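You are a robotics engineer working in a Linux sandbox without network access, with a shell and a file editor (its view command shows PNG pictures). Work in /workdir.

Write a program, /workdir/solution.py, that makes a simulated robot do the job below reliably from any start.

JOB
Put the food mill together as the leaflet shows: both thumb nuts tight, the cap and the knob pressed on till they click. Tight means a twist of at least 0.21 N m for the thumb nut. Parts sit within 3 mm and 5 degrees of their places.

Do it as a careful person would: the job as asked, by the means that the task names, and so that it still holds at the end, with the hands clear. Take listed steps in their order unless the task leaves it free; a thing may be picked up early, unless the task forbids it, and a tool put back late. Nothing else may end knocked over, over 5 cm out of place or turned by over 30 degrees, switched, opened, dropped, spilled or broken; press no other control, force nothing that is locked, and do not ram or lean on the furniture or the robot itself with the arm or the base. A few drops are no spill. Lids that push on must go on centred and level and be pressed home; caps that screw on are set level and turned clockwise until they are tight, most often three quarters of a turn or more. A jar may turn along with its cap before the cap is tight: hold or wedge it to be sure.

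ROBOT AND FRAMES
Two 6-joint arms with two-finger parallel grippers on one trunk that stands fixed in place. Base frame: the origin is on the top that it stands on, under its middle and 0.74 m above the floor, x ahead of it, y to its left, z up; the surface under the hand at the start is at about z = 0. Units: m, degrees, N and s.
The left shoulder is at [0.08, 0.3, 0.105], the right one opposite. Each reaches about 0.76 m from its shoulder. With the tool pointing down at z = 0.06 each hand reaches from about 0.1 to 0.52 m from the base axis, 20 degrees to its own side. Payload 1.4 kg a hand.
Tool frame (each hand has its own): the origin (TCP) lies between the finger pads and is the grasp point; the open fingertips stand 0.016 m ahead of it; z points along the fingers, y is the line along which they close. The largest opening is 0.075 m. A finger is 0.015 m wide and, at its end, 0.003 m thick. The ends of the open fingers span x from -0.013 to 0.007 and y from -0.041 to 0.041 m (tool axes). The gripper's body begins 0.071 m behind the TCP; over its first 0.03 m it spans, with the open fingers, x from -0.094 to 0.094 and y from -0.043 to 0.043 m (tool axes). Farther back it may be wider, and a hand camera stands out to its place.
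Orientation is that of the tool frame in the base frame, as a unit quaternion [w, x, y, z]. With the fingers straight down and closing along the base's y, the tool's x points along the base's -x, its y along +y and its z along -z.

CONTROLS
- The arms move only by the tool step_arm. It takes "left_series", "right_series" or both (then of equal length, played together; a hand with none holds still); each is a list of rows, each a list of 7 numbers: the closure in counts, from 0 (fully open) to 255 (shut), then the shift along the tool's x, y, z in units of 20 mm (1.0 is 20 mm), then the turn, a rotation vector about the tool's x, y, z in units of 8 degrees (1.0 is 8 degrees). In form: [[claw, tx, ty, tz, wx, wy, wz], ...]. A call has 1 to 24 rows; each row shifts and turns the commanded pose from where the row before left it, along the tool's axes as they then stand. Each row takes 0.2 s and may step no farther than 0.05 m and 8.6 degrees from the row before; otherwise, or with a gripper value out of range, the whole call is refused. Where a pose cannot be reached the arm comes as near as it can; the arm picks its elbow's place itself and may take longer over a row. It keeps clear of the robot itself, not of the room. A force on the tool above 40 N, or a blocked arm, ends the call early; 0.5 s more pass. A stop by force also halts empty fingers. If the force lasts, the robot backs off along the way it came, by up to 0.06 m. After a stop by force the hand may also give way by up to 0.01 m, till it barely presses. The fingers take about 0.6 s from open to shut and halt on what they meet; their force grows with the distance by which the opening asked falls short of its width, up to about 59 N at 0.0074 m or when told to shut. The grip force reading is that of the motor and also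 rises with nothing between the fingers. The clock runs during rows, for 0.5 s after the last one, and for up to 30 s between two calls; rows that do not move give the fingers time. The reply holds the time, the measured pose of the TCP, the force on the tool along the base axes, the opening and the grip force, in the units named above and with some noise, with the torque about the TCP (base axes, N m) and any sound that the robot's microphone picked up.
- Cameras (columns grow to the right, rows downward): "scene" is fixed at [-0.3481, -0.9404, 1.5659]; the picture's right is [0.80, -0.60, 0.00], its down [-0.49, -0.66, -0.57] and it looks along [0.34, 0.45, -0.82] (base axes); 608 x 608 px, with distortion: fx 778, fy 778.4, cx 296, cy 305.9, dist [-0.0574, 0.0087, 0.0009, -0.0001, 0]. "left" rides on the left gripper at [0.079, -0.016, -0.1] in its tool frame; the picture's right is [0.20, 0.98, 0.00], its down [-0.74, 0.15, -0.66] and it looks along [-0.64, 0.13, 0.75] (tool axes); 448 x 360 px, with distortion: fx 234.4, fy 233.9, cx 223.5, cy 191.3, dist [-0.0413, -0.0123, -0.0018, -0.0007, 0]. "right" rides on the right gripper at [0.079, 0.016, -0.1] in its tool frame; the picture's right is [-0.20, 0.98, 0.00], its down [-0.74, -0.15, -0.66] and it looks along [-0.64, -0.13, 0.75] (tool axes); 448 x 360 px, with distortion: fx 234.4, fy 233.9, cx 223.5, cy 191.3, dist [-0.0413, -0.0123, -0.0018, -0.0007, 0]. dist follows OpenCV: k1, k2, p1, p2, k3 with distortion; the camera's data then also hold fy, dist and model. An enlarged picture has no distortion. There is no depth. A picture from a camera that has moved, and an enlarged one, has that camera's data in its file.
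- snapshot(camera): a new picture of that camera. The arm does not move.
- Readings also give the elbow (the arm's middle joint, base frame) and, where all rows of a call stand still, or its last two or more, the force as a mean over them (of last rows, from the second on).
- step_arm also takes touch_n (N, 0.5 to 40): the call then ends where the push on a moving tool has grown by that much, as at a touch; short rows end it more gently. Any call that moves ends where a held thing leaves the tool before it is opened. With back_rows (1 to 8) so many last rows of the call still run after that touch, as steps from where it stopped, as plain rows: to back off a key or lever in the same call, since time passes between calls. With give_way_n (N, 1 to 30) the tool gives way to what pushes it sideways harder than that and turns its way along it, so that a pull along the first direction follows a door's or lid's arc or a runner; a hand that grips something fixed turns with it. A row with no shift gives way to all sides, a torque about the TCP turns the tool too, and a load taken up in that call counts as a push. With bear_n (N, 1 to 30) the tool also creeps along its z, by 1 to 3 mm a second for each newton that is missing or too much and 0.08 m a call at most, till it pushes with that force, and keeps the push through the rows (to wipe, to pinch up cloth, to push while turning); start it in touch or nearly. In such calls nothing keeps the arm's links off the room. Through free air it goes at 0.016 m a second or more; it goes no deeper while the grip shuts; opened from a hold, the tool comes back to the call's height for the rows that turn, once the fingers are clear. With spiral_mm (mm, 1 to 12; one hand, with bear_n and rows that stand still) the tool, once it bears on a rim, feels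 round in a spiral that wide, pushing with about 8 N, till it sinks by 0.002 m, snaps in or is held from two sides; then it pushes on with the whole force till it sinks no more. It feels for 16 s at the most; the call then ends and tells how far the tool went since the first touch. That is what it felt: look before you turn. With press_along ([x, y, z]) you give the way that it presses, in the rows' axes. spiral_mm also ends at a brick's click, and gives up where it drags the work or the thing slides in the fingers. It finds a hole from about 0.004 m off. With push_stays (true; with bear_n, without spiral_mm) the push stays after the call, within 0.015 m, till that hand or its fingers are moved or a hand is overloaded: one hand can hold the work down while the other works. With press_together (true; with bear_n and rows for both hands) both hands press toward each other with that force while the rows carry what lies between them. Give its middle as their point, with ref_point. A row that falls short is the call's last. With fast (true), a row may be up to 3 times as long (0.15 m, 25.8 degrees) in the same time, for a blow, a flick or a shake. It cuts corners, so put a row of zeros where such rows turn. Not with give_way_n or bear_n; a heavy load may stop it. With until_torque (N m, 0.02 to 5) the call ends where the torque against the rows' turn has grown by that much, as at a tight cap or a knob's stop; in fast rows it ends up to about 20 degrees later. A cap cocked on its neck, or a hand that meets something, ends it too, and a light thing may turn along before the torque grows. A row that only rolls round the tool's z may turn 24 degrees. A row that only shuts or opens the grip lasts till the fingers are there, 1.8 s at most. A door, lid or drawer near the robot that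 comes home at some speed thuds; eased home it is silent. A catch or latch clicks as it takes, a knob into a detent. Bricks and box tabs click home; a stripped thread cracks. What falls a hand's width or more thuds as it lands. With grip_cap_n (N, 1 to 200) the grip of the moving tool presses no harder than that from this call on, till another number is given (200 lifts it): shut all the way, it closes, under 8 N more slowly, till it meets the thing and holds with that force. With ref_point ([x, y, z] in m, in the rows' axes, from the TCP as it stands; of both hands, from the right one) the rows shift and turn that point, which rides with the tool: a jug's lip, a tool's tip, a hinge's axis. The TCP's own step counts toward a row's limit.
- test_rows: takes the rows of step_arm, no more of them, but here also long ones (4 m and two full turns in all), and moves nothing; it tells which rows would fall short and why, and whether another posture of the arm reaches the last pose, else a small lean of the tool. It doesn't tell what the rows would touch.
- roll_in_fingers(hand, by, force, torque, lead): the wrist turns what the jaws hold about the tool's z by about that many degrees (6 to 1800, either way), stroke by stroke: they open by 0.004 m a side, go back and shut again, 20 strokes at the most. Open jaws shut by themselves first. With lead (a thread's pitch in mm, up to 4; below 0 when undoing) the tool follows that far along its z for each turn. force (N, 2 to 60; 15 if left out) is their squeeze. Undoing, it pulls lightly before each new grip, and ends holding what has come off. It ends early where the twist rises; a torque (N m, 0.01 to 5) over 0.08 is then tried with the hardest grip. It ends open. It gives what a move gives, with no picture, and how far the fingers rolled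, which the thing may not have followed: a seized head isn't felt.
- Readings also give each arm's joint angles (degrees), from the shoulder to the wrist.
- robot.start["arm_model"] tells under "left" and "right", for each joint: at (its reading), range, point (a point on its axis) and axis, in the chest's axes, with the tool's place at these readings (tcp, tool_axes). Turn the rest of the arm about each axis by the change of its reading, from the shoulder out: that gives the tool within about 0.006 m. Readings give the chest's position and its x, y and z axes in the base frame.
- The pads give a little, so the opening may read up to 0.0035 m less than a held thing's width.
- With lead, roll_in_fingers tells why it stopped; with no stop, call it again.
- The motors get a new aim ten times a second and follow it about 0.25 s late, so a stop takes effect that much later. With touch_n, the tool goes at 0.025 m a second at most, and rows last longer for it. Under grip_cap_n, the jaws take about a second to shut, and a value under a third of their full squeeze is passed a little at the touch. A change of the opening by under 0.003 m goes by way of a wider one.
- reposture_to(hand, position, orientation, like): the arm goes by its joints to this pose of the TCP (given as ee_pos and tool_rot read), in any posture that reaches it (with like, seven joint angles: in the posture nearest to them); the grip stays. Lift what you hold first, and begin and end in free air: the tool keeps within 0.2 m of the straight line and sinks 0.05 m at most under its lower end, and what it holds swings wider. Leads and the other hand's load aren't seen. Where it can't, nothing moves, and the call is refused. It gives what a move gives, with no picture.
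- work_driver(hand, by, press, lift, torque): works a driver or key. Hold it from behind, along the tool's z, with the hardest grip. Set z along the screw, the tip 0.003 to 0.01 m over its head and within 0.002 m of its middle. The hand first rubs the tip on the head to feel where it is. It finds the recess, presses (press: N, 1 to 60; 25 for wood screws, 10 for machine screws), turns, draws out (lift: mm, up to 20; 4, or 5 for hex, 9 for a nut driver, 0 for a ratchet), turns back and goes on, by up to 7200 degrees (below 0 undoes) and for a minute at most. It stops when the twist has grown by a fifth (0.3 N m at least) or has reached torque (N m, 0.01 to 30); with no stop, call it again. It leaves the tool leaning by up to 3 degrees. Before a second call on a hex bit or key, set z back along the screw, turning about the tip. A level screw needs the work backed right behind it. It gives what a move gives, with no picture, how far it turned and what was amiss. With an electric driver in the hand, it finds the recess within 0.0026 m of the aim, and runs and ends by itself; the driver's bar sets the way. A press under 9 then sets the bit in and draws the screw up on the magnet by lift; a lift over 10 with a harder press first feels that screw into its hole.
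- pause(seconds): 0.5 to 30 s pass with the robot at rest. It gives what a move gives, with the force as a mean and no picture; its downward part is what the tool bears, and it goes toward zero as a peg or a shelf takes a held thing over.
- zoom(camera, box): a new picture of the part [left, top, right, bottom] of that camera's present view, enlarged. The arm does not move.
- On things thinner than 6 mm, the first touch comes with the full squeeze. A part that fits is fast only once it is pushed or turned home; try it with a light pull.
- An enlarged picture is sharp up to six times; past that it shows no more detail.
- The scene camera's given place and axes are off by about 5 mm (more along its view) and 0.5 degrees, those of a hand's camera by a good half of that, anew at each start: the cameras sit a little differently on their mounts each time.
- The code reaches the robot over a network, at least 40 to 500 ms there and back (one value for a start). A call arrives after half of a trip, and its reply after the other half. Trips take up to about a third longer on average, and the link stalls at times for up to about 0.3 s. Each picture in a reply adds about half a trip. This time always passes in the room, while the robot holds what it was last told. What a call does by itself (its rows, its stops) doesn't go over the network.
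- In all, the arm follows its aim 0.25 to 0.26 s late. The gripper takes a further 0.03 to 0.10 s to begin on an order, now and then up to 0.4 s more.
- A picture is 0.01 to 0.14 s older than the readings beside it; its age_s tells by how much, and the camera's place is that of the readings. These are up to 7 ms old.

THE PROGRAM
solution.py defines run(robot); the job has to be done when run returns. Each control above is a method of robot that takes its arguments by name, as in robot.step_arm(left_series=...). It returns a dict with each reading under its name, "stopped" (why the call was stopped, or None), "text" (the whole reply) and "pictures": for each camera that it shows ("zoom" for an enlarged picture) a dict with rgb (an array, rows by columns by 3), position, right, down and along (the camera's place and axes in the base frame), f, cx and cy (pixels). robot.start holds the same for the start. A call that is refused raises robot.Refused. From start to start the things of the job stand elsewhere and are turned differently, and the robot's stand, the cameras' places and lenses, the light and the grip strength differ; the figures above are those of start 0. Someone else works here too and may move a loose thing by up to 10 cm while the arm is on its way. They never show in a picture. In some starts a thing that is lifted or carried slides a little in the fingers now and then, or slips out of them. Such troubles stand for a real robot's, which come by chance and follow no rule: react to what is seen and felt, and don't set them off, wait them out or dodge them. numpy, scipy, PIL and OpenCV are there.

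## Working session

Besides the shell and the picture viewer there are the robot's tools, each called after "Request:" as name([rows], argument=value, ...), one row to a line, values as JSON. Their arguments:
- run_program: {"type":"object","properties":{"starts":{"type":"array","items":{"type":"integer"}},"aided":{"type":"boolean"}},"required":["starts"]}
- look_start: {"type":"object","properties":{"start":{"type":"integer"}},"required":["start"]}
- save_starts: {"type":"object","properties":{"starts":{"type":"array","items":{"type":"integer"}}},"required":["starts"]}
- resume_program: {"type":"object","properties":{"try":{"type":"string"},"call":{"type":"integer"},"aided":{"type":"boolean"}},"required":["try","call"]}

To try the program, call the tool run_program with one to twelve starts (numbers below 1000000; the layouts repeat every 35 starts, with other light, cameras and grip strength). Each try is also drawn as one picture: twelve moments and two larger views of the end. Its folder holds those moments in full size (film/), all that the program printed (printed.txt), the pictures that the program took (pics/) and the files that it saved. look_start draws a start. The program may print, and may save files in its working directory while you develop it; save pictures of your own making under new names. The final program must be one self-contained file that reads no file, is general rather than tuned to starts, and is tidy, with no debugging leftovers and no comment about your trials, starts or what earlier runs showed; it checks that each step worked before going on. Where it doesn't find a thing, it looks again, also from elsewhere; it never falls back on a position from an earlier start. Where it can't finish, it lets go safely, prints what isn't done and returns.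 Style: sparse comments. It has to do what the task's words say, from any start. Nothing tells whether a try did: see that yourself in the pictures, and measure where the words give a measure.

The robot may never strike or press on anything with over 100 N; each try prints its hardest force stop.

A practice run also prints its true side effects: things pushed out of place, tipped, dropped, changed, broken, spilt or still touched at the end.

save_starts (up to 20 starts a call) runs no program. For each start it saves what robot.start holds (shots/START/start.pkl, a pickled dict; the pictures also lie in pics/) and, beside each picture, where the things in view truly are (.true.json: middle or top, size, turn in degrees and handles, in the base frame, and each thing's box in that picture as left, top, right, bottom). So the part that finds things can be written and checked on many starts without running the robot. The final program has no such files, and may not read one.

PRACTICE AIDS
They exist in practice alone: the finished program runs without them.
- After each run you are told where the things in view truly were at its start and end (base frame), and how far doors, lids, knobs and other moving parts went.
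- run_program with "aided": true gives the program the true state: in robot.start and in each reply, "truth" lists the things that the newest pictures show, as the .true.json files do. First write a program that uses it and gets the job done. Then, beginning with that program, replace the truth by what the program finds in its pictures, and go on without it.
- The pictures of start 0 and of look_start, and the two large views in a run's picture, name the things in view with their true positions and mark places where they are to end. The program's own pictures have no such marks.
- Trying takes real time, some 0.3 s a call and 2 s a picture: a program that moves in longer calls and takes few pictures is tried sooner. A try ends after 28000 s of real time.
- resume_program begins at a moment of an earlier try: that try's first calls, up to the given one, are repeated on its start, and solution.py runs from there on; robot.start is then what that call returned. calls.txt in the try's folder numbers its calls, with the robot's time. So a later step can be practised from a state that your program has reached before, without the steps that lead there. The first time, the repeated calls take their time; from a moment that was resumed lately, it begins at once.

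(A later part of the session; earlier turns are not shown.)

```bash
cd /workdir; wc -l src/*; ls runs | tail -15; df -h /workdir | tail -1
```

```text
   100 src/10_geo.py
   138 src/20_shapes.py
   296 src/30_vision.py
   235 src/40_arm.py
   150 src/50_space.py
   231 src/60_sight.py
   368 src/70_survey.py
   119 src/80_grips.py
   410 src/85_hands.py
   469 src/90_job.py
  2516 total
021_start52
021_start53
021_start70
022_start10
022_start12
022_start14
022_start16
022_start19
022_start2
022_start55
022_start58
022_start7
022_start81
022_start85
022_start87
/dev/vda        252G   14G   68G  17% /
```

```bash
cd /workdir; cat src/90_job.py
```

```text
# ---------------------------------------------------------------- the job

class Seat:
    """Where a part goes (mm): its place on the host, how far it slides on, how high over the seat it is clear of all."""

    def __init__(self, job, kind, host, x, z, travel, clear, sight):
        self.job, self.kind, self.host_kind, self.place = job, kind, host, shift([x * MM, 0, z * MM])
        self.travel, self.clear, self.sight = travel * MM, clear * MM, sight * MM
        self.turns = {'hopper': HALVES, 'bridge': HALVES, 'paddle': QUARTERS, 'crank': QUARTERS}.get(kind, ROUND)
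        self.lean = 2 if kind == 'nut' else 8                                           # degrees, while it enters
        self.wobble = (9 if kind in ('nut', 'crank') else 4.5) * DEG                    # till it is fastened
        self.wiggle = {'hopper': 1.2, 'bridge': 1.2, 'crank': 22}.get(kind, 0) * DEG    # helps it on
        xs = [-ROD_X, ROD_X] if kind in ('hopper', 'bridge') else [0]
        self.mouths = np.array([[x, 0, 56 * (kind == 'hopper')] for x in xs]) * MM

    def host(self):
        return next(b for b in [self.job.foot] + self.job.mounted if b.kind == self.host_kind)

    def frame(self):
        return self.host().T @ self.place

    def marks(self, T):
        """Where to look at the part in this pose."""
        return move(T, self.mouths + (len(self.mouths) == 1) * SHAPES[self.kind].middle / 2)

    def costs(self):
        """The crank is best set along the bridge, which then bears it when the knob is pressed on."""
        return 15.0 * (self.kind == 'crank') * abs(each(self.frame(), self.turns)[:, :3, 0] @ self.job.foot.T[:3, 1])


# In the leaflet's order. The knob goes before the cap, which the crank could lever off while the knob is pressed on.
STEPS = [('tube', 'foot', -ROD_X, 28.5, 124.7, 140, 55), ('tube', 'foot', ROD_X, 28.5, 124.7, 140, 55),
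         ('bowl', 'foot', 0, 29.2, 9, 31, 125), ('hopper', 'foot', 0, 68.7, 28.5, 45, 55),
         ('sieve', 'hopper', 0, 3, 12, 70, 95), ('paddle', 'sieve', 0, 3, 20.5, 68, 95),
         ('bush', 'paddle', 0, 25.3, 62, 74, 55), ('bridge', 'foot', 0, 127.2, 26, 46, 55),
         ('nut', 'foot', -ROD_X, 137.4, 15.8, 31, 45), ('nut', 'foot', ROD_X, 137.4, 15.8, 31, 45),
         ('crank', 'paddle', 0, 65, 22.4, 35, 75), ('knob', 'crank', 62.4, 10.9, 20, 33, 50),
         ('cap', 'paddle', 0, 76, 11.4, 26, 45)]
NUT_PLAY = 8 * MM       # a nut drops freely to this height over its seat; there the thread begins
CAPTURE = 1.3 * MM      # from how far beside its guide a hole still finds it


class Job(Hands):
    home = None         # where the scene camera last saw the foot

    def find_stack(self):
        """Fits the stack to the scene camera's picture, in case it has been pushed or moved."""
        stack, others = self.stack(), self.standing() + [self.held(arm) for arm in self.loads]
        self.home = self.foot.T if self.home is None else self.home
        carry(stack, self.home @ inv(self.foot.T))
        view, fits = self.zoom(None, self.foot.middle, 0.24), []
        for widely in (False, True) if view and Outline(view, self.foot, others).share > 0.25 else ():
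            if widely:
                poses, shifts = self.home @ turn(2, degrees(-60, 61, 2.5)), lattice(0.12, 3 * MM)
                score = votes(view, FOOT, poses, shifts, 3 * MM, view.mask(view.obstacles(())))
                m, k = np.unravel_index(score.argmax(), score.shape)
                carry(stack, shift(shifts[k]) @ poses[m] @ inv(self.foot.T))
            level = loose(stack, self.foot.middle, [3, 3, 0.01], [0.01, 0.01, 2])
            fits.append((agreement(align([(view, b) for b in stack], [level], (5, 3, 1.5), others)) - 0.15 * widely, self.foot.T))
            if fits[-1][0] > 0.55:
                break
        fit, T = max(fits + [(0.4, self.home)], key=lambda found: found[0])
        log('stack', [round(f, 2) for f, _ in fits], (T - self.home)[:2, 3] / MM, rotvec(T @ inv(self.home))[2] / DEG)  # DEV
        if norm((T - self.home)[:3, 3]) > 5 * MM:
            carry(stack, self.home @ inv(self.foot.T))
            self.unseen = np.where(self.shadow(stack), self.floor, self.unseen)
        carry(stack, T @ inv(self.foot.T))
        self.home = T

    def watch(self, arm, seat, scatter=0.0):
        """Brings this arm's camera to where it has the seat in view, from another side than the working hand's."""
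        worker, marks = self.other(arm), seat.marks(seat.frame() @ rise(seat.travel))
        point = marks.mean(0) + UP * max(0.12 - marks[0, 2], 0) * (seat.kind != 'bowl')
        space = Space(stamp(self.heights(), [self.held(a) for a in self.loads]), arm, worker)
        q, cameras = self.outlooks(arm, space, point, 0.24, 0.62, 0.13)
        rays, own = cameras[:, :3, 3] - point, (worker.tool() @ worker.lens)[:3, 3] - point
        slope = 45 if seat.kind in ('sieve', 'paddle', 'bowl') else 68
        costs = (4 * norm(rays, axis=1) + 2 * abs(angle(rays, UP) - slope * DEG) - np.sin(angle(rays, own))
                 + 40 * np.maximum(0.07 - space.from_robot(q), 0) + 0.4 * travel_time(arm, q)
                 + scatter * (angle(rays, (arm.tool() @ arm.lens)[:3, 3] - point) < 20 * DEG))
        order = np.argsort(costs)[:30]
        blocked = [1 - np.mean([self.open_to(cameras[k], mark, 0.015, arm) for mark in marks]) for k in order]
        any(self.go(arm, q[k], space) for k in order[np.argsort(costs[order] + 3 * np.array(blocked))][:4])

    def measure(self, arm, part, seat):
        """Fits part and stack, as this arm has them, to enlarged pictures from all cameras. Gives how well the part fits."""
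        mark(self, 'measure', arm, part, seat)  # DEV
        stack, marks, others = self.stack(), seat.marks(part.T), self.standing([part]) + [part]
        own, *foreign = [list(filter(None, [self.zoom(eye, spot, seat.sight) for spot in marks]))
                         for eye in (arm, self.other(arm), None)]
        own += [self.snap(arm)] if not own or part.mesh.radius > 0.06 else []
        foreign = list(filter(None, foreign))
        views, holding, before = sum(foreign, own), arm in self.loads, part.T
        carry(stack + [part] * (not holding), best_step(stack, own, others, lattice(7 * MM, 0.75 * MM), MM))
        for group in foreign:
            carry(group, self.foot.T @ inv(self.home))
            shifts = lattice((6 if group[0].arm else 3) * MM, 0.75 * MM) @ group[0].T[:3, :3].T
            step = best_step(stack, group, others, shifts, MM)
            carry(group, inv(step))
        if holding:
            freedoms = [self.find_in_hand(arm, part, views, others)]
        else:
            tilts = part.T @ leaning(np.arange(4) * min(6, 0.3 / part.mesh.radius), min(6, 0.3 / part.mesh.radius)) @ inv(part.T)
            shifts = lattice(6 * MM, 1.2 * MM, np.arange(-2, 11) * 1.2 * MM)
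            find_spin(part, views, 24)
            carry([part], best_step([part], views, others, shifts, 1.4 * MM, tilts))
            find_spin(part, views, 24)
            freedoms = [loose([part], part.T[:3, 3], 2, 2)]
        freedoms += [loose(group, group[0].T[:3, 3], 1.5, 0.3) for group in foreign]
        freedoms.append(loose(stack, np.mean(marks, 0), [2, 2, 1], [0.15, 0.15, 1]))
        if seat.host_kind in ('sieve', 'paddle', 'crank'):
            if seat.kind in ('crank', 'knob'):
                find_spin(seat.host(), views, 24)
            freedoms.append(loose([seat.host()], seat.host().T[:3, 3], [0.5, 0.5, 0.3], [1, 1, 6]))
        outlines = align([(v, b) for v in views for b in stack + [part]], freedoms, (3, 1.8, 1), others, count=150)
        fit, backdrop = (agreement([o for o in outlines if (o.body is part) == wanted]) for wanted in (True, False))
        log('measure', part.kind, [len(g) for g in [own] + foreign], float(fit), float(backdrop), 'moved', (part.T - before)[:3, 3] / MM, rotvec(inv(arm.tool()) @ part.T @ inv(before) @ arm.tool()) / DEG, 'st', np.round((self.foot.T - self.home)[:3, 3] / MM, 1))  # DEV
        keep_fit(views, stack + [part], others, 'measure')  # DEV
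        if holding:
            if backdrop < 0.3 or fit < 0.22:
                raise Trouble(f'the {part.kind} or the mill is not where it should be')
            self.loads[arm].T = inv(arm.tool()) @ part.T
        return fit

    def course(self, arm, seat, twist, heights, nudges=np.eye(4)):
        """The postures in which the held part is at these heights over its seat."""
        poses = seat.frame() @ rise(np.atleast_1d(heights)) @ nudges @ twist
        hinges = poses[:, :3, 0] if seat.kind == 'bridge' else None
        q, _ = arm.lean(poses @ inv(self.loads[arm].T), move(poses, seat.mouths.mean(0)), 25, hinges)
        if np.isnan(q).any():
            raise Trouble(f'the seat of the {seat.kind} is out of reach')
        return q

    def offset(self, seat, part):
        """How far the part's holes are beside their axes at most, and how high they are over the seat."""
        P = move(inv(seat.frame()) @ part.T, seat.mouths)
        return min(norm((P - seat.mouths * way)[:, :2], axis=1).max() for way in (1, -1)), (P - seat.mouths)[:, 2]

    def height(self, arm, seat):
        return self.offset(seat, self.held(arm))[1].max()

    def slide(self, arm, seat, twist, height, pace=0.15):
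        now = self.offset(seat, self.held(arm))[1].mean()
        arm.glide(self.course(arm, seat, twist, np.linspace(now, height, int(abs(now - height) / (4 * MM)) + 2)[1:]), pace)
        return self.height(arm, seat)

    def centre(self, arm, seat, twist, height, sideways, tries):
        tool = arm.tool(self.course(arm, seat, twist, height)[0])
        return arm.settle(tool, move(self.loads[arm].T, seat.mouths), sideways, 2 * MM, tries)

    def hover(self, arm, seat, twist):
        self.find_stack()
        if not self.go(arm, self.course(arm, seat, twist, seat.clear)[0]):
            raise Trouble(f'there is no free way to the seat of the {seat.kind}')
        self.watch(self.other(arm), seat)
        self.measure(arm, self.held(arm), seat)
        self.slide(arm, seat, twist, seat.travel + 8 * MM, 0.25)
        checkpoint(self, 'hover_' + seat.kind, arm, seat, twist)  # DEV

    def line_up(self, arm, seat, twist):
        """Brings the held part just over its guide."""
        error = 0.0
        for attempt in range(4):
            self.measure(arm, self.held(arm), seat)
            beside, heights = self.offset(seat, self.held(arm))
            if heights.min() < seat.travel + 5 * MM and max(beside, error) > 2.5 * MM:
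                self.lift(arm, seat.travel + 11 * MM - heights.min())
                self.centre(arm, seat, twist, seat.travel + 9 * MM, 1.5 * MM, 2)
            error = self.centre(arm, seat, twist, seat.travel + 4 * MM, 0.6 * MM, 4)
            log('line up', beside / MM, (heights - seat.travel) / MM, 'settled', error / MM)  # DEV
            if beside < 4 * MM and error < (1.5 + attempt / 2) * MM:
                return
        raise Trouble(f'the {seat.kind} cannot be lined up with its seat')

    def rub(self, arm, seat, twist, height, reach):
        """Bears lightly on the held part and draws it to and fro across its guide; gives its height."""
        phase = np.linspace(0, 1, 24)
        across = turn(2, np.pi * (phase + 2 * rng.random()))[:, :3, 0] * reach * np.sin(7 * np.pi * phase)[:, None]
        nudges = shift(across) @ turn(2, seat.wiggle * np.sin(4 * np.pi * phase))
        arm.trace(self.course(arm, seat, twist, height - 7 * MM, nudges))
        log('rubbed', height / MM, self.height(arm, seat) / MM, self.offset(seat, self.held(arm))[0] / MM, arm.force)  # DEV
        return self.height(arm, seat)

    def sidestep(self, seat, twist, misses):
        """The slightly shifted pose that is likeliest to find the guide, given where the holes have missed it."""
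        nudges = shift(rng.normal(0, 1.3 * MM, (500, 3)) * [1, 1, 0]) @ turn(2, rng.normal(0, seat.wiggle / 2.5, 500))
        spots = move(nudges @ twist, seat.mouths)

        def near(others):
            return norm((others[:, None] - spots)[..., :2], axis=-1).max(-1) < CAPTURE

        return nudges[(near(spots) @ 0.15 ** near(np.array(misses)).sum(0)).argmax()] @ twist

    def descend(self, arm, seat, twist, bottom):
        """Slides the held part down its guide. Where it catches, it is rubbed, or raised and tried a little to one side."""
        height, snag, aim, misses = seat.travel, np.inf, twist, []
        while height > bottom + 2 * MM:
            goal = max(height - max(8 * MM, 0.8 * (seat.travel - height) * (height < snag - 3 * MM)), bottom - 4 * MM)
            height = self.slide(arm, seat, aim, goal, 0.08 if height > min(seat.travel, snag) - 4 * MM else 0.15)
            holes = move(inv(seat.frame()) @ self.held(arm).T, seat.mouths)
            log('slid', goal / MM, height / MM, np.round(holes[:, :2].ravel() / MM, 1), arm.force)  # DEV
            if height > max(goal + 4.5 * MM, bottom + 2 * MM):
                snag, misses = min(snag, height), misses * int(height > snag - 3 * MM) + [holes]
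                if len(misses) > (6 if height > bottom + 4.5 * MM else 1):
                    break
                if seat.wiggle and len(misses) % 2:
                    height = self.rub(arm, seat, aim, height, (3.5 + len(misses) / 2) * MM)
                else:
                    aim = self.sidestep(seat, twist, misses)
                    arm.relax()
                    self.slide(arm, seat, aim, height + 4 * MM)
                    self.centre(arm, seat, aim, height + 2.5 * MM, 0.5 * MM, 3)
                    log('pecked', height / MM, np.round(aim[:2, 3] / MM, 1), np.round(move(inv(seat.frame()) @ self.held(arm).T, seat.mouths)[0] / MM, 1))  # DEV
            elif height > bottom + 6 * MM:
                self.centre(arm, seat, aim, self.offset(seat, self.held(arm))[1].mean(), MM, 1)
        return height

    def lower(self, arm, seat, twist, bottom=0.0):
        for attempt in range(3):
            self.line_up(arm, seat, twist)
            height = self.descend(arm, seat, twist, bottom)
            if height > bottom + 3 * MM or seat.kind == 'nut':
                self.measure(arm, self.held(arm), seat)
                height = self.height(arm, seat)
                log('reached', height / MM)  # DEV
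            if height < bottom + 3.5 * MM:
                return
            self.slide(arm, seat, twist, seat.travel + 6 * MM, 0.2)
            self.watch(self.other(arm), seat, 2)
        raise Trouble(f'the {seat.kind} does not go down onto its seat')

    def clicked(self):
        return bool(self.sounds) and self.sounds[-1] != 'pop'

    def press_on(self, arm, seat, twist):
        self.sounds.clear()
        self.lower(arm, seat, twist, seat.travel - 8 * MM)
        for depth in np.arange(5, 36, 6) * MM:
            if not self.clicked():
                height = self.slide(arm, seat, twist, -depth, 0.12)
                log('pressed', depth / MM, height / MM, arm.force)  # DEV
        arm.relax()
        if not self.clicked():
            raise Trouble(f'the {seat.kind} does not click home')

    def seated(self, arm, seat, part, bottom=0.0):
        """Looks, if in doubt also from another side, whether the part is down on its seat."""
        for attempt in range(2):
            if attempt:
                self.watch(self.other(arm), seat, 2)
            fit = self.measure(arm, part, seat)
            beside, heights = self.offset(seat, part)
            tilt = angle(part.T[:3, 2], self.foot.T[:3, 2])
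            log('seated?', seat.kind, float(fit), beside / MM, heights / MM, float(tilt / DEG))  # DEV
            if fit > 0.3 and beside < 4 * MM and abs(heights - bottom).max() < 3 * MM + bottom / 4 and tilt < seat.wobble:
                return True
        return False

    def insert(self, arm, seat, twist):
        """Sets the held part on its seat and lets go of it. Gives the part if it is well seated."""
        self.hover(arm, seat, twist)
        pressed, bottom = seat.kind in ('cap', 'knob'), NUT_PLAY * (seat.kind == 'nut')
        if pressed:
            self.press_on(arm, seat, twist)
        else:
            self.lower(arm, seat, twist, bottom)
        part = self.let_go(arm)
        if not (self.clicked() if pressed else self.seated(arm, seat, part, bottom)):
            raise Trouble(f'the {seat.kind} is not well seated')
        if part.kind in ('tube', 'hopper', 'bridge'):       # the rods hold these closer to their seats than pictures tell
            part.T = seat.frame() @ twist
        if part.kind not in UNROUND:
            part.T = part.T @ turn(2, np.arctan2(*(self.foot.T[:3, 0] @ part.T[:3, 1::-1])))
        self.mounted.append(part)
        return part

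    def drop_load(self, arm, seat):
        """Notes where a part that left the fingers is likely to be, and draws the hand away."""
        part = self.held(arm)
        del self.loads[arm]
        self.last_seen[part.kind] = part.middle
        mark(self, 'drop_load', arm, part)  # DEV
        arm.grip(part.grip.opening)
        self.lift(arm, max(self.clearance(part), 0.03))
        beside, heights = self.offset(seat, part) if seat else (1, None)
        ground = self.floor.ravel()[cells(part.middle)]
        carry([part], rise(-heights.mean() if beside < 0.012 else ground - move(part.T, part.mesh.points)[:, 2].min()))
        self.parts.append(part)

    def recover(self, seat, twist, keep):
        """Draws the hands away from the mill. A part that is still held is kept or laid aside."""
        for arm in list(self.loads):
            try:
                if not self.loads[arm].grip.holds(arm.width):
                    raise Slip
                if twist is not None:
                    beside, heights = self.offset(seat, self.held(arm))
                    if beside < 0.04 and heights.min() < seat.clear - 3 * MM:
                        self.lift(arm, seat.clear - heights.min())
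                self.park(self.other(arm))
                if keep:
                    self.park(arm)
                else:
                    self.lay_aside(arm)
            except Slip:
                self.drop_load(arm, seat)

    def mount(self, seat):
        """Fetches a part and sets it on its seat, by way of a rest if it has to be gripped anew."""
        part, twist, troubles, upset, fresh, self.shunned = None, None, 0, False, True, []
        for attempt in range(14):
            try:
                if upset:
                    self.recover(seat, twist, fresh and twist is not None)
                upset, fresh = False, not self.loads
                if fresh:
                    twist = None
                    part = self.locate(seat.kind, lambda b: norm(b.middle - seat.frame()[:3, 3]) - self.on_stack(b),
                                       0.45 if troubles < 4 else 0.58)
                    if part is None:
                        break
                    plan = self.plan(part, seat, troubles / 2)
                    self.pick(plan, part)
                    if not plan.final:
                        self.put_down(plan.arm, plan.goal)
                        continue
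                    twist = plan.goal
                return self.insert(plan.arm, seat, twist)
            except Trouble as trouble:
                log('TROUBLE', trouble)  # DEV
                upset, troubles = True, troubles + 1
        self.recover(seat, twist, False)
        raise Trouble(f'the {seat.kind} ' + ('could not be put on' if part else 'is not to be found'))

    def stroke(self, arm, seat, nut):
        """The longest run of postures in which this hand turns clockwise about the nut."""
        space, runs = Space(self.heights([nut]), arm, self.other(arm), self.other(arm).parked), [(0, np.zeros((0, 6)))]
        for pitch in (0, -6, 6, -12, -18):
            grasp = rise(0.012) @ DOWN @ turn(1, pitch * DEG) @ rise(-0.011)
            q = arm.solve(seat.frame() @ turn(2, degrees(360, -361, -7.5)) @ grasp)
            ok = arm.leeway(q) > 3
            ok[ok] = space.clear(q[ok], 2 * MM, 0.05, under=0) & (space.from_robot(q[ok]) > 0.015)
            runs += [(b - a - abs(pitch) / 2, q[a:b]) for a, b in np.flatnonzero(np.diff(np.r_[0, ok, 0])).reshape(-1, 2)]
        return max(runs, key=lambda run: run[0])[1]

    def grip_nut(self, arm, path, at, force):
        """Opens, goes back to this posture of the stroke and grips."""
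        arm.grip(0.05)
        arm.anchor()
        now = abs(path - arm.q).max(1).argmin()
        if now != at:
            arm.glide(path[np.linspace(now, at, abs(now - at) + 1).astype(int)[1:]], 2.7, fast=True)
        arm.settle(arm.tool(path[at]), sideways=1.5 * MM, height=2 * MM, tries=1 + (force > 20))
        arm.grip(0, grip_cap_n=force)
        if not GRIPS['nut'].holds(arm.width):
            raise Trouble('the fingers missed the nut')

    def tighten(self, arm, seat, path):
        """Turns on in small steps with a hard grip, till the wrist's lag and its torque both show a firm twist."""
        self.grip_nut(arm, path, len(path) // 3, 200)
        start, axis = arm.tool(), seat.frame()
        for turned in degrees(3, 31, 2.5):
            arm.trace(np.array([arm.solve(spin(-turned * axis[:3, 2], axis[:3, 3]) @ start)] * 3))
            lag = abs(arm.aim - arm.reading)[5]
            log('tighten', turned / DEG, lag / DEG, arm.moment[2], true('nut'))  # DEV
            if lag > 3.5 * DEG and arm.moment[2] > 0.5 or lag > 4.8 * DEG:
                arm.relax()
                return True
        return False

    def screw_down(self, seat, nut):
        """Runs the nut down stroke by stroke and tightens it."""
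        for attempt in range(4):
            self.find_stack()
            arm = max(self.arms, key=lambda a: len(self.stroke(a, seat, nut)) - 10 * norm((a.base - nut.middle)[:2]))
            try:
                path, tight = self.stroke(arm, seat, nut), False
                if len(path) < 6:
                    raise Trouble('no hand can turn the nut')
                self.park(self.other(arm))
                arm.grip(0.05)
                self.approach(arm, arm.tool(path[len(path) // 2]), 'nut')
                self.measure(arm, nut, seat)
                path = max(self.stroke(arm, seat, nut), path[:6], key=len)
                log('stroke', arm.name, len(path))  # DEV
                self.follow(arm, arm.tool(path[len(path) // 2]) @ rise(-np.linspace(0.035, 0, 5)))
                for _ in range(420 // len(path)):
                    self.grip_nut(arm, path, 0, 15)
                    reply = arm.glide(path[1:], 2.7, fast=True, until_torque=0.15)
                    log('turned', np.round((inv(seat.frame()) @ arm.tool())[:3, 3] / MM, 1), arm.moment[2], true('nut'))  # DEV
                    tight = reply['stopped'] and self.tighten(arm, seat, path)
                    if tight:
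                        break
            except Trouble as trouble:
                log('TROUBLE', trouble)  # DEV
            arm.grip(0.05, grip_cap_n=200)
            self.back_off(arm)
            if tight:
                carry([nut], seat.frame() @ rise(MM) @ inv(nut.T))
                if self.seated(arm, seat, nut):
                    return
        raise Trouble('a thumb nut is not tight')

    def hardship(self, part, obstacles):
        """The least cost of taking the part if these bodies stood there too."""
        parts, self.parts, self.squeeze, self.shunned = self.parts, self.parts + obstacles, part.middle, []
        cost = self.takes(part, GRIPS[part.kind], self.spaces(part)).min()
        self.parts, self.squeeze = parts, None
        return cost

    def make_room(self):
        """Moves the small parts that the mill would shut in as it grows."""
        mill = [Body(SHAPES[kind], self.foot.T @ shift([x * MM, 0, z * MM])) for kind, host, x, z, *_ in STEPS if host == 'foot']
        for part in [b for b in self.parts if b.kind in ('bush', 'nut', 'knob', 'cap')]:
            later = self.hardship(part, mill)
            log('later', part.kind, float(later), float(self.hardship(part, [])))  # DEV
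            if later > 12 and norm((part.middle - self.foot.middle)[:2]) < 0.2:
                try:
                    if self.inspect(part)[0]:
                        plan = self.plan(part, None, 0)
                        self.pick(plan, part)
                        self.put_down(plan.arm, plan.goal)
                except Trouble as trouble:
                    log('TROUBLE', trouble)  # DEV
                    self.recover(None, None, False)

    def assemble(self):
        self.get_bearings()
        log('parts', *[f'{b.kind}{b.middle}' for b in self.parts])  # DEV
        checkpoint(self, 'step_')  # DEV
        self.make_room()
        for step in STEPS:
            self.do(Seat(self, *step))

    def do(self, seat):
        checkpoint(self, f'step{len(self.mounted)}')  # DEV
        log('=== step', len(self.mounted), seat.kind)  # DEV
        part = self.mount(seat)
        if seat.kind == 'nut':
            self.screw_down(seat, part)
        log('TRUE', true(seat.kind))  # DEV

    def stand_clear(self):
        """Lays down whatever is held and draws both arms back."""
        for arm in self.arms:
            for action in ([self.lay_aside] if arm in self.loads else []) + [self.park]:
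                try:
                    action(arm)
                except Trouble as trouble:
                    print(f'While standing clear: {trouble}.')


def run(robot):
    robot = Tape(robot)  # DEV
    job = Job(robot)
    try:
        job.assemble()
    except (Trouble, robot.Refused) as trouble:
        left = [step[0] for step in STEPS[len(job.mounted):]]
        print(f'Not done: {trouble}. Parts still to be put on: {", ".join(left) or "none"}.')
        log('GAVE UP', trouble)  # DEV
    except Exception:  # DEV
        import traceback; log(traceback.format_exc()); print('FAILED')  # DEV
    else:
        print('The food mill is put together.')
    job.stand_clear()
    log('END')  # DEV
```

```bash
cd /workdir; cat src/40_arm.py; cat /tmp/st.py
```

```text
# ---------------------------------------------------------------- arms

LOW = np.array([-148, -88, 2, -88, -88, -118]) * DEG
HIGH = np.array([148, 118, 175, 88, 88, 118]) * DEG
BAND = np.array([0.3, 0.45, 0.5, 0.5, 0.4, 0.4]) * DEG      # by how much friction makes the joints trail
DOWN = turn(1, np.pi)
ZEROED = np.array([0, 25, 76, 79, 0, 0]) * DEG              # the posture in which the read position is about right
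DOUBT = np.r_[np.array([0.7, 0.9, 1.1, 2, 2, 2.7]) * DEG, [3.5 * MM] * 3]
OPENING = 0.075
# Links as rods (mm): the frame that carries one, its ends, its radius.
LIMBS = [(0, (0, 0, -100), (0, 0, -50), 33), (0, (21, -1, -2), (21, 1, -2), 43), (1, (0, 0, 30), (0, 0, 264), 38),
         (2, (0, 0, 0), (45, 0, 50), 48), (2, (45, 0, 55), (245, 0, 60), 34), (3, (48, 0, -74), (-8, 0, -74), 36),
         (3, (0, 0, 0), (0, 0, -40), 38)]
MAST = [((0, 0, -20), (0, 0, 15), 48), ((0, 0, 15), (-5, 0, 65), 38), ((0, 0, 50), (-135, 0, 520), 22)]
LINKS = [Mesh(*[rod(a, b, r, ends=r / 2) for frame, a, b, r in LIMBS if frame == k]) for k in range(4)]


def to_segment(P, a, b):
    t = np.clip(((P - a) * (b - a)).sum(-1) / ((b - a) ** 2).sum(-1), 0, 1)
    return norm(P - a - t[..., None] * (b - a), axis=-1)


class Arm:
    """One arm. q are its true joint angles: the readings plus the calibrated offsets."""

    def __init__(self, robot, name, report):
        self.robot, self.name, self.report = robot, name, report
        self.side = 1 if name == 'left' else -1
        start = robot.start
        joints = start['arm_model'][name]['point']
        self.base = np.round(np.add(start['chest position'], [*joints[0][:2], joints[1][2]]), 3)
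        self.errors, self.offset, self.drift = np.zeros(9), np.zeros(6), np.zeros(3)
        self.claw, self.hands, self.parked = 0, {}, np.array([self.side * 25, -38, 112, 80, 0, 0]) * DEG
        self.read(start)
        self.aim, self.adrift = self.reading.copy(), True
        self.given_lens = inv(self.chain(self.reading)[-1]) @ camera_pose(start['pictures'][name])
        self.lens = self.given_lens.copy()

    def chain(self, q):
        """The frames of column, upper arm, forearm, wrist and tool."""
        column = shift(self.base + self.drift) @ turn(2, q[..., 0])
        upper = column @ shift([0.02, 0, 0]) @ turn(1, q[..., 1])
        fore = upper @ rise(0.264) @ turn(1, q[..., 2] - np.pi / 2)
        wrist = fore @ shift([0.245, 0, 0.06]) @ turn(1, q[..., 3] - np.pi / 2)
        tool = wrist @ rise(-0.074) @ turn(0, -q[..., 4]) @ turn(2, -q[..., 5]) @ shift([-0.044, 0, -0.1663]) @ DOWN
        return column, upper, fore, wrist, tool

    def tool(self, q=None):
        return self.chain(self.q if q is None else q)[-1]

    def solve(self, T):
        """Joint angles for tool poses; NaN where out of reach."""
        x, y, z = np.moveaxis(move(T, [-0.044, 0, -0.1663]) - self.base - self.drift, -1, 0)
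        swing = np.arctan2(y, x)
        M = turn(2, -swing) @ T @ DOWN
        pitch = np.arctan2(M[..., 0, 2], M[..., 2, 2])
        u, v, fore = np.hypot(x, y) - 0.02 + 0.074 * np.sin(pitch), z + 0.074 * np.cos(pitch), np.hypot(0.245, 0.06)
        cosine = (u * u + v * v - 0.264 ** 2 - fore ** 2) / (2 * 0.264 * fore)
        bend = np.arccos(np.where(abs(cosine) < 1, cosine, np.nan))
        shoulder = np.arctan2(u, v) - np.arctan2(fore * np.sin(bend), 0.264 + fore * np.cos(bend))
        elbow = bend + np.arctan2(0.06, 0.245)
        return np.stack([swing, shoulder, elbow, pitch + np.pi - shoulder - elbow,
                         np.arcsin(np.clip(M[..., 1, 2], -1, 1)), np.arctan2(-M[..., 1, 0], M[..., 1, 1])], -1)

    def leeway(self, q):
        """Degrees to the nearest joint limit. The wrist has to stay ahead of the column, too."""
        q = q - self.offset
        upper, fore, wrist = np.moveaxis(np.cumsum(q[..., 1:4], -1), -1, 0)
        ahead = 0.264 * np.sin(upper) + 0.245 * np.sin(fore) - 0.06 * np.cos(fore) + 0.074 * np.sin(wrist)
        return np.nan_to_num(np.minimum(np.minimum(q - LOW, HIGH - q).min(-1), 4 * (ahead - 0.02)) / DEG, nan=-90)

    def lean(self, T, pivots, most, hinges=None):
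        """Joint angles for tool poses that lean outward about the pivots as little as they must, and that lean."""
        axes = np.cross(unit((T[:, :3, 3] - self.base) * [1, 1, 0]), UP)
        if hinges is not None:
            axes = hinges * np.where((hinges * axes).sum(1) < 0, -1, 1)[:, None]
        q, leans, k = np.full((len(T), 6), np.nan), np.full(len(T), np.inf), np.arange(len(T))
        for lean in np.arange(0, most + 0.1, 2 if len(T) > 60 else 0.5):
            if len(k):
                R = Rotation.from_rotvec(lean * DEG * axes[k]).as_matrix()
                found = self.solve(shift(pivots[k]) @ pose(R, 0 * pivots[k]) @ shift(-pivots[k]) @ T[k])
                good = self.leeway(found) > 0.8
                q[k[good]], leans[k[good]], k = found[good], lean, k[~good]
        return q, leans

    def sway(self, q):
        """The twist that each of the arm's errors gives the tool."""
        nudges = 1e-5 * np.eye(6)
        steps = self.tool(q + nudges) @ inv(self.tool(q))
        back = (self.tool(ZEROED + nudges) - self.tool(ZEROED))[:, :3, 3]
        return np.c_[np.c_[steps[:, :3, 3] - back, rotvec(steps)].T / 1e-5, np.eye(6, 3)]

    def correct(self, errors):
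        """errors: the joints' offsets, and the tool's shift in the zeroed posture."""
        self.errors, self.offset = errors, errors[:6]
        self.drift = errors[6:] - (self.tool(ZEROED + self.offset) - self.tool(ZEROED))[:3, 3]

    def hand(self, width=None):
        mm = int(round((self.width if width is None else width) / MM))
        if mm not in self.hands:
            self.hands[mm] = gripper(mm, self.side)
        return self.hands[mm]

    def bodies(self):
        return [Body(mesh, T) for mesh, T in zip(LINKS + [self.hand()], self.chain(self.q))]

    def limbs(self, q):
        frames = self.chain(q)
        return [(move(frames[k], np.multiply(a, MM)), move(frames[k], np.multiply(b, MM)), r * MM) for k, a, b, r in LIMBS]

    def pedestal(self):
        """The rod around the arm's foot plate that the robot's own guard keeps the hands out of."""
        return (*(self.base + self.drift + np.array([[5, -74, -62], [5, 74, -62]]) * MM), 33 * MM)

    def balls(self, q, width=OPENING):
        """Spheres that cover the hand at this opening: centres and radii."""
        y = width / MM / 2
        half = np.array([[-4, max(y + 16.5, 32), -64, 16], [-73, 39, -67, 36], [-4, y + 4.5, -27, 17], [0, y - 0.5, 10, 12]])
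        spots = np.vstack([[80, -20 * self.side, -109, 21], [40, -10 * self.side, -112, 12], [-40, 0, -117, 38],
                           [-44, 0, -166, 40], half, half * [1, -1, 1, 1]]) * MM
        return move(self.tool(q), spots[:, :3]), spots[:, 3]

    @property
    def q(self):
        return self.reading + self.offset

    def read(self, reply):
        name, sign = self.name, -self.side
        j = reply[name + '_joint angles']
        q = np.array([sign * j[0], j[1], j[3], j[4], sign * (j[5] - 90), sign * j[6]]) * DEG
        self.reading = self.solve(pose(self.chain(q)[-1][:3, :3], reply[name + '_ee_pos'] + self.drift))
        if not abs(self.reading - q).max() < DEG:
            self.reading = q
        self.width = max(reply[name + '_gripper_width'], 0.0)
        self.force, self.moment = np.array(reply[name + '_ft_force']), np.array(reply[name + '_moment'])

    def call(self, control, **args):
        try:
            reply = getattr(self.robot, control)(**args)
        except self.robot.Refused as refusal:
            raise Trouble(f'the robot refused a move ({refusal})') from None
        self.report(reply)
        return reply

    def series(self, aims):
        poses = self.chain(np.vstack([self.aim, aims]))[-1]
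        steps = inv(poses[:-1]) @ poses[1:]
        rows = np.c_[steps[:, :3, 3] / 0.02, rotvec(steps) / (8 * DEG)].tolist()
        return {self.name + '_series': [[self.claw, *row] for row in rows]}

    def allows(self, path):
        """Whether the robot's own guard lets the arm through these postures."""
        try:
            return 'short' not in self.robot.test_rows(**self.series(path - self.offset))['text']
        except self.robot.Refused:
            return True

    def send(self, aims, **options):
        """Plays joint aims (as read) as rows; a row that would be too long is divided."""
        corners, most = np.vstack([self.aim, aims]), 3 if options.get('fast') else 1
        poses = self.chain(corners)[-1]
        steps = inv(poses[:-1]) @ poses[1:]
        counts = np.maximum(norm(steps[:, :3, 3], axis=1) / 0.049, norm(rotvec(steps), axis=1) / (8.45 * DEG)) / most
        counts = np.where(counts < 1, 1, 1.2 * counts + 1).astype(int)
        aims = np.vstack([np.linspace(a, b, n + 1)[1:] for a, b, n in zip(corners, aims, counts)])
        for first in range(0, len(aims), 24):
            reply = self.call('step_arm', **self.series(aims[first:first + 24]), **options)
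            self.aim = aims[first:first + 24][-1]
            if reply['stopped'] or 'out of reach' in reply['text']:
                self.aim, self.adrift = self.reading.copy(), True
                break
        if 'left the tool' in (reply['stopped'] or ''):
            raise Slip(f'the {self.name} hand lost what it held')
        return reply

    def trace(self, path, **options):
        """One row for each of these joint angles, leading each joint by its friction."""
        last, lead, aims = self.reading, self.aim - self.reading, []
        for q in path - self.offset:
            lead = np.clip(lead + 2.0 * (q - last), np.minimum(lead, -BAND), np.maximum(lead, BAND))
            lead = lead if len(path) < 3 else (lead + np.clip(lead, -BAND, BAND)) / 2
            aims.append(np.clip(q + lead, LOW + 0.2 * DEG, HIGH - 0.2 * DEG))
            last = q
        return self.send(np.array(aims), **options)

    def glide(self, path, pace=1.0, **options):
        """Goes smoothly from where the arm is through these joint angles."""
        corners = np.vstack([self.q, path])
        at = np.linspace(0, len(corners) - 1, 8 * len(corners) + 40)
        dense = np.transpose([np.interp(at, range(len(corners)), joint) for joint in corners.T])
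        poses = self.tool(dense)
        effort = np.max([norm(np.diff(poses[:, :3, 3], axis=0), axis=1) / 0.04, abs(np.diff(dense, axis=0)).max(1) / (7 * DEG),
                         norm(rotvec(inv(poses[:-1]) @ poses[1:]), axis=1) / (6.8 * DEG)], axis=0)
        done = np.r_[0, np.cumsum(effort + 1e-9)]
        count = int(np.ceil(done[-1] / pace))
        strides = np.r_[0.2, 0.55, np.ones(count - 1), 0.6, 0.3, 0.1] if count > 1 else np.ones(2)
        marks = np.cumsum(strides) / strides.sum() * done[-1]
        return self.trace(np.transpose([np.interp(marks, done, joint) for joint in dense.T]), **options)

    def straight(self, T, pace=0.3, **options):
        path = self.solve(between(self.tool(), T, np.linspace(0, 1, 9)[1:]))
        if np.isnan(path).any():
            raise Trouble('a pose is out of reach')
        return self.glide(path, pace, **options)

    def settle(self, T, points=((0, 0, 0),), sideways=0.8 * MM, height=1.5 * MM, tries=6):
        """Corrects till these points of the tool are as near to their places as asked."""
        for attempt in range(tries + 1):
            off = move(T, points) - move(self.tool(), points)
            error = norm(off[:, :2], axis=1).max()
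            if attempt == tries or error < sideways * (1 + 0.12 * attempt) and abs(off[:, 2]).max() < height:
                return error
            self.straight(T)

    def relax(self):
        """In touch: takes the push off."""
        for _ in range(2):
            if (abs(self.aim - self.reading) > 1.5 * BAND).any():
                self.send(np.linspace(self.aim, self.reading, 4)[1:])

    def anchor(self):
        """In free air: makes the robot's commanded pose known again."""
        if self.adrift:
            q, sign = np.clip(self.reading, LOW + DEG, HIGH - DEG), -self.side
            T, j, self.adrift = self.chain(q)[-1], q / DEG, False
            self.call('reposture_to', hand=self.name, position=(T[:3, 3] - self.drift).tolist(),
                      orientation=np.roll(Rotation.from_matrix(T[:3, :3]).as_quat(), 1).tolist(),
                      like=[sign * j[0], j[1], 0.0, j[2], j[3], sign * j[4] + 90, sign * j[5]])
            self.aim = q

    def grip(self, width, **options):
        self.claw = int(round(255 * (1 - np.clip(width / OPENING, 0, 1))))
        return self.send(np.array([self.aim] * 2), **options)
import sys; sys.path.insert(0,'/workdir/dev')
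from mill import *
import mill; mill.log=lambda *a:None
for s in sys.argv[1:]:
    run='022_start'+s; R=Replay(run)
    L=[l for l in open(f'/workdir/runs/{run}/log.txt') if ' stroke ' in l][0]; n=int(L.split('#')[1].split()[0]); name=L.split()[4]
    m=[m for m in marks(run) if m[0]>n and m[1]=='measure'][0]
    S,args=goto(run,[x for x in marks(run) if x[0]<n][-1]); S.measure(*args); a=args[0]; seat=args[2]
    print(s,name)
    for k in range(n+1,n+10):
        d=R.calls[k-1][2]; S.report(d); T=inv(seat.frame())@a.tool()
        print('  ',k,np.round(T[:3,3]/MM,1),np.round(T[:3,2]/DEG,1)[:2],np.round(a.reading/DEG,1),round(a.width/MM,1),a.force)
```

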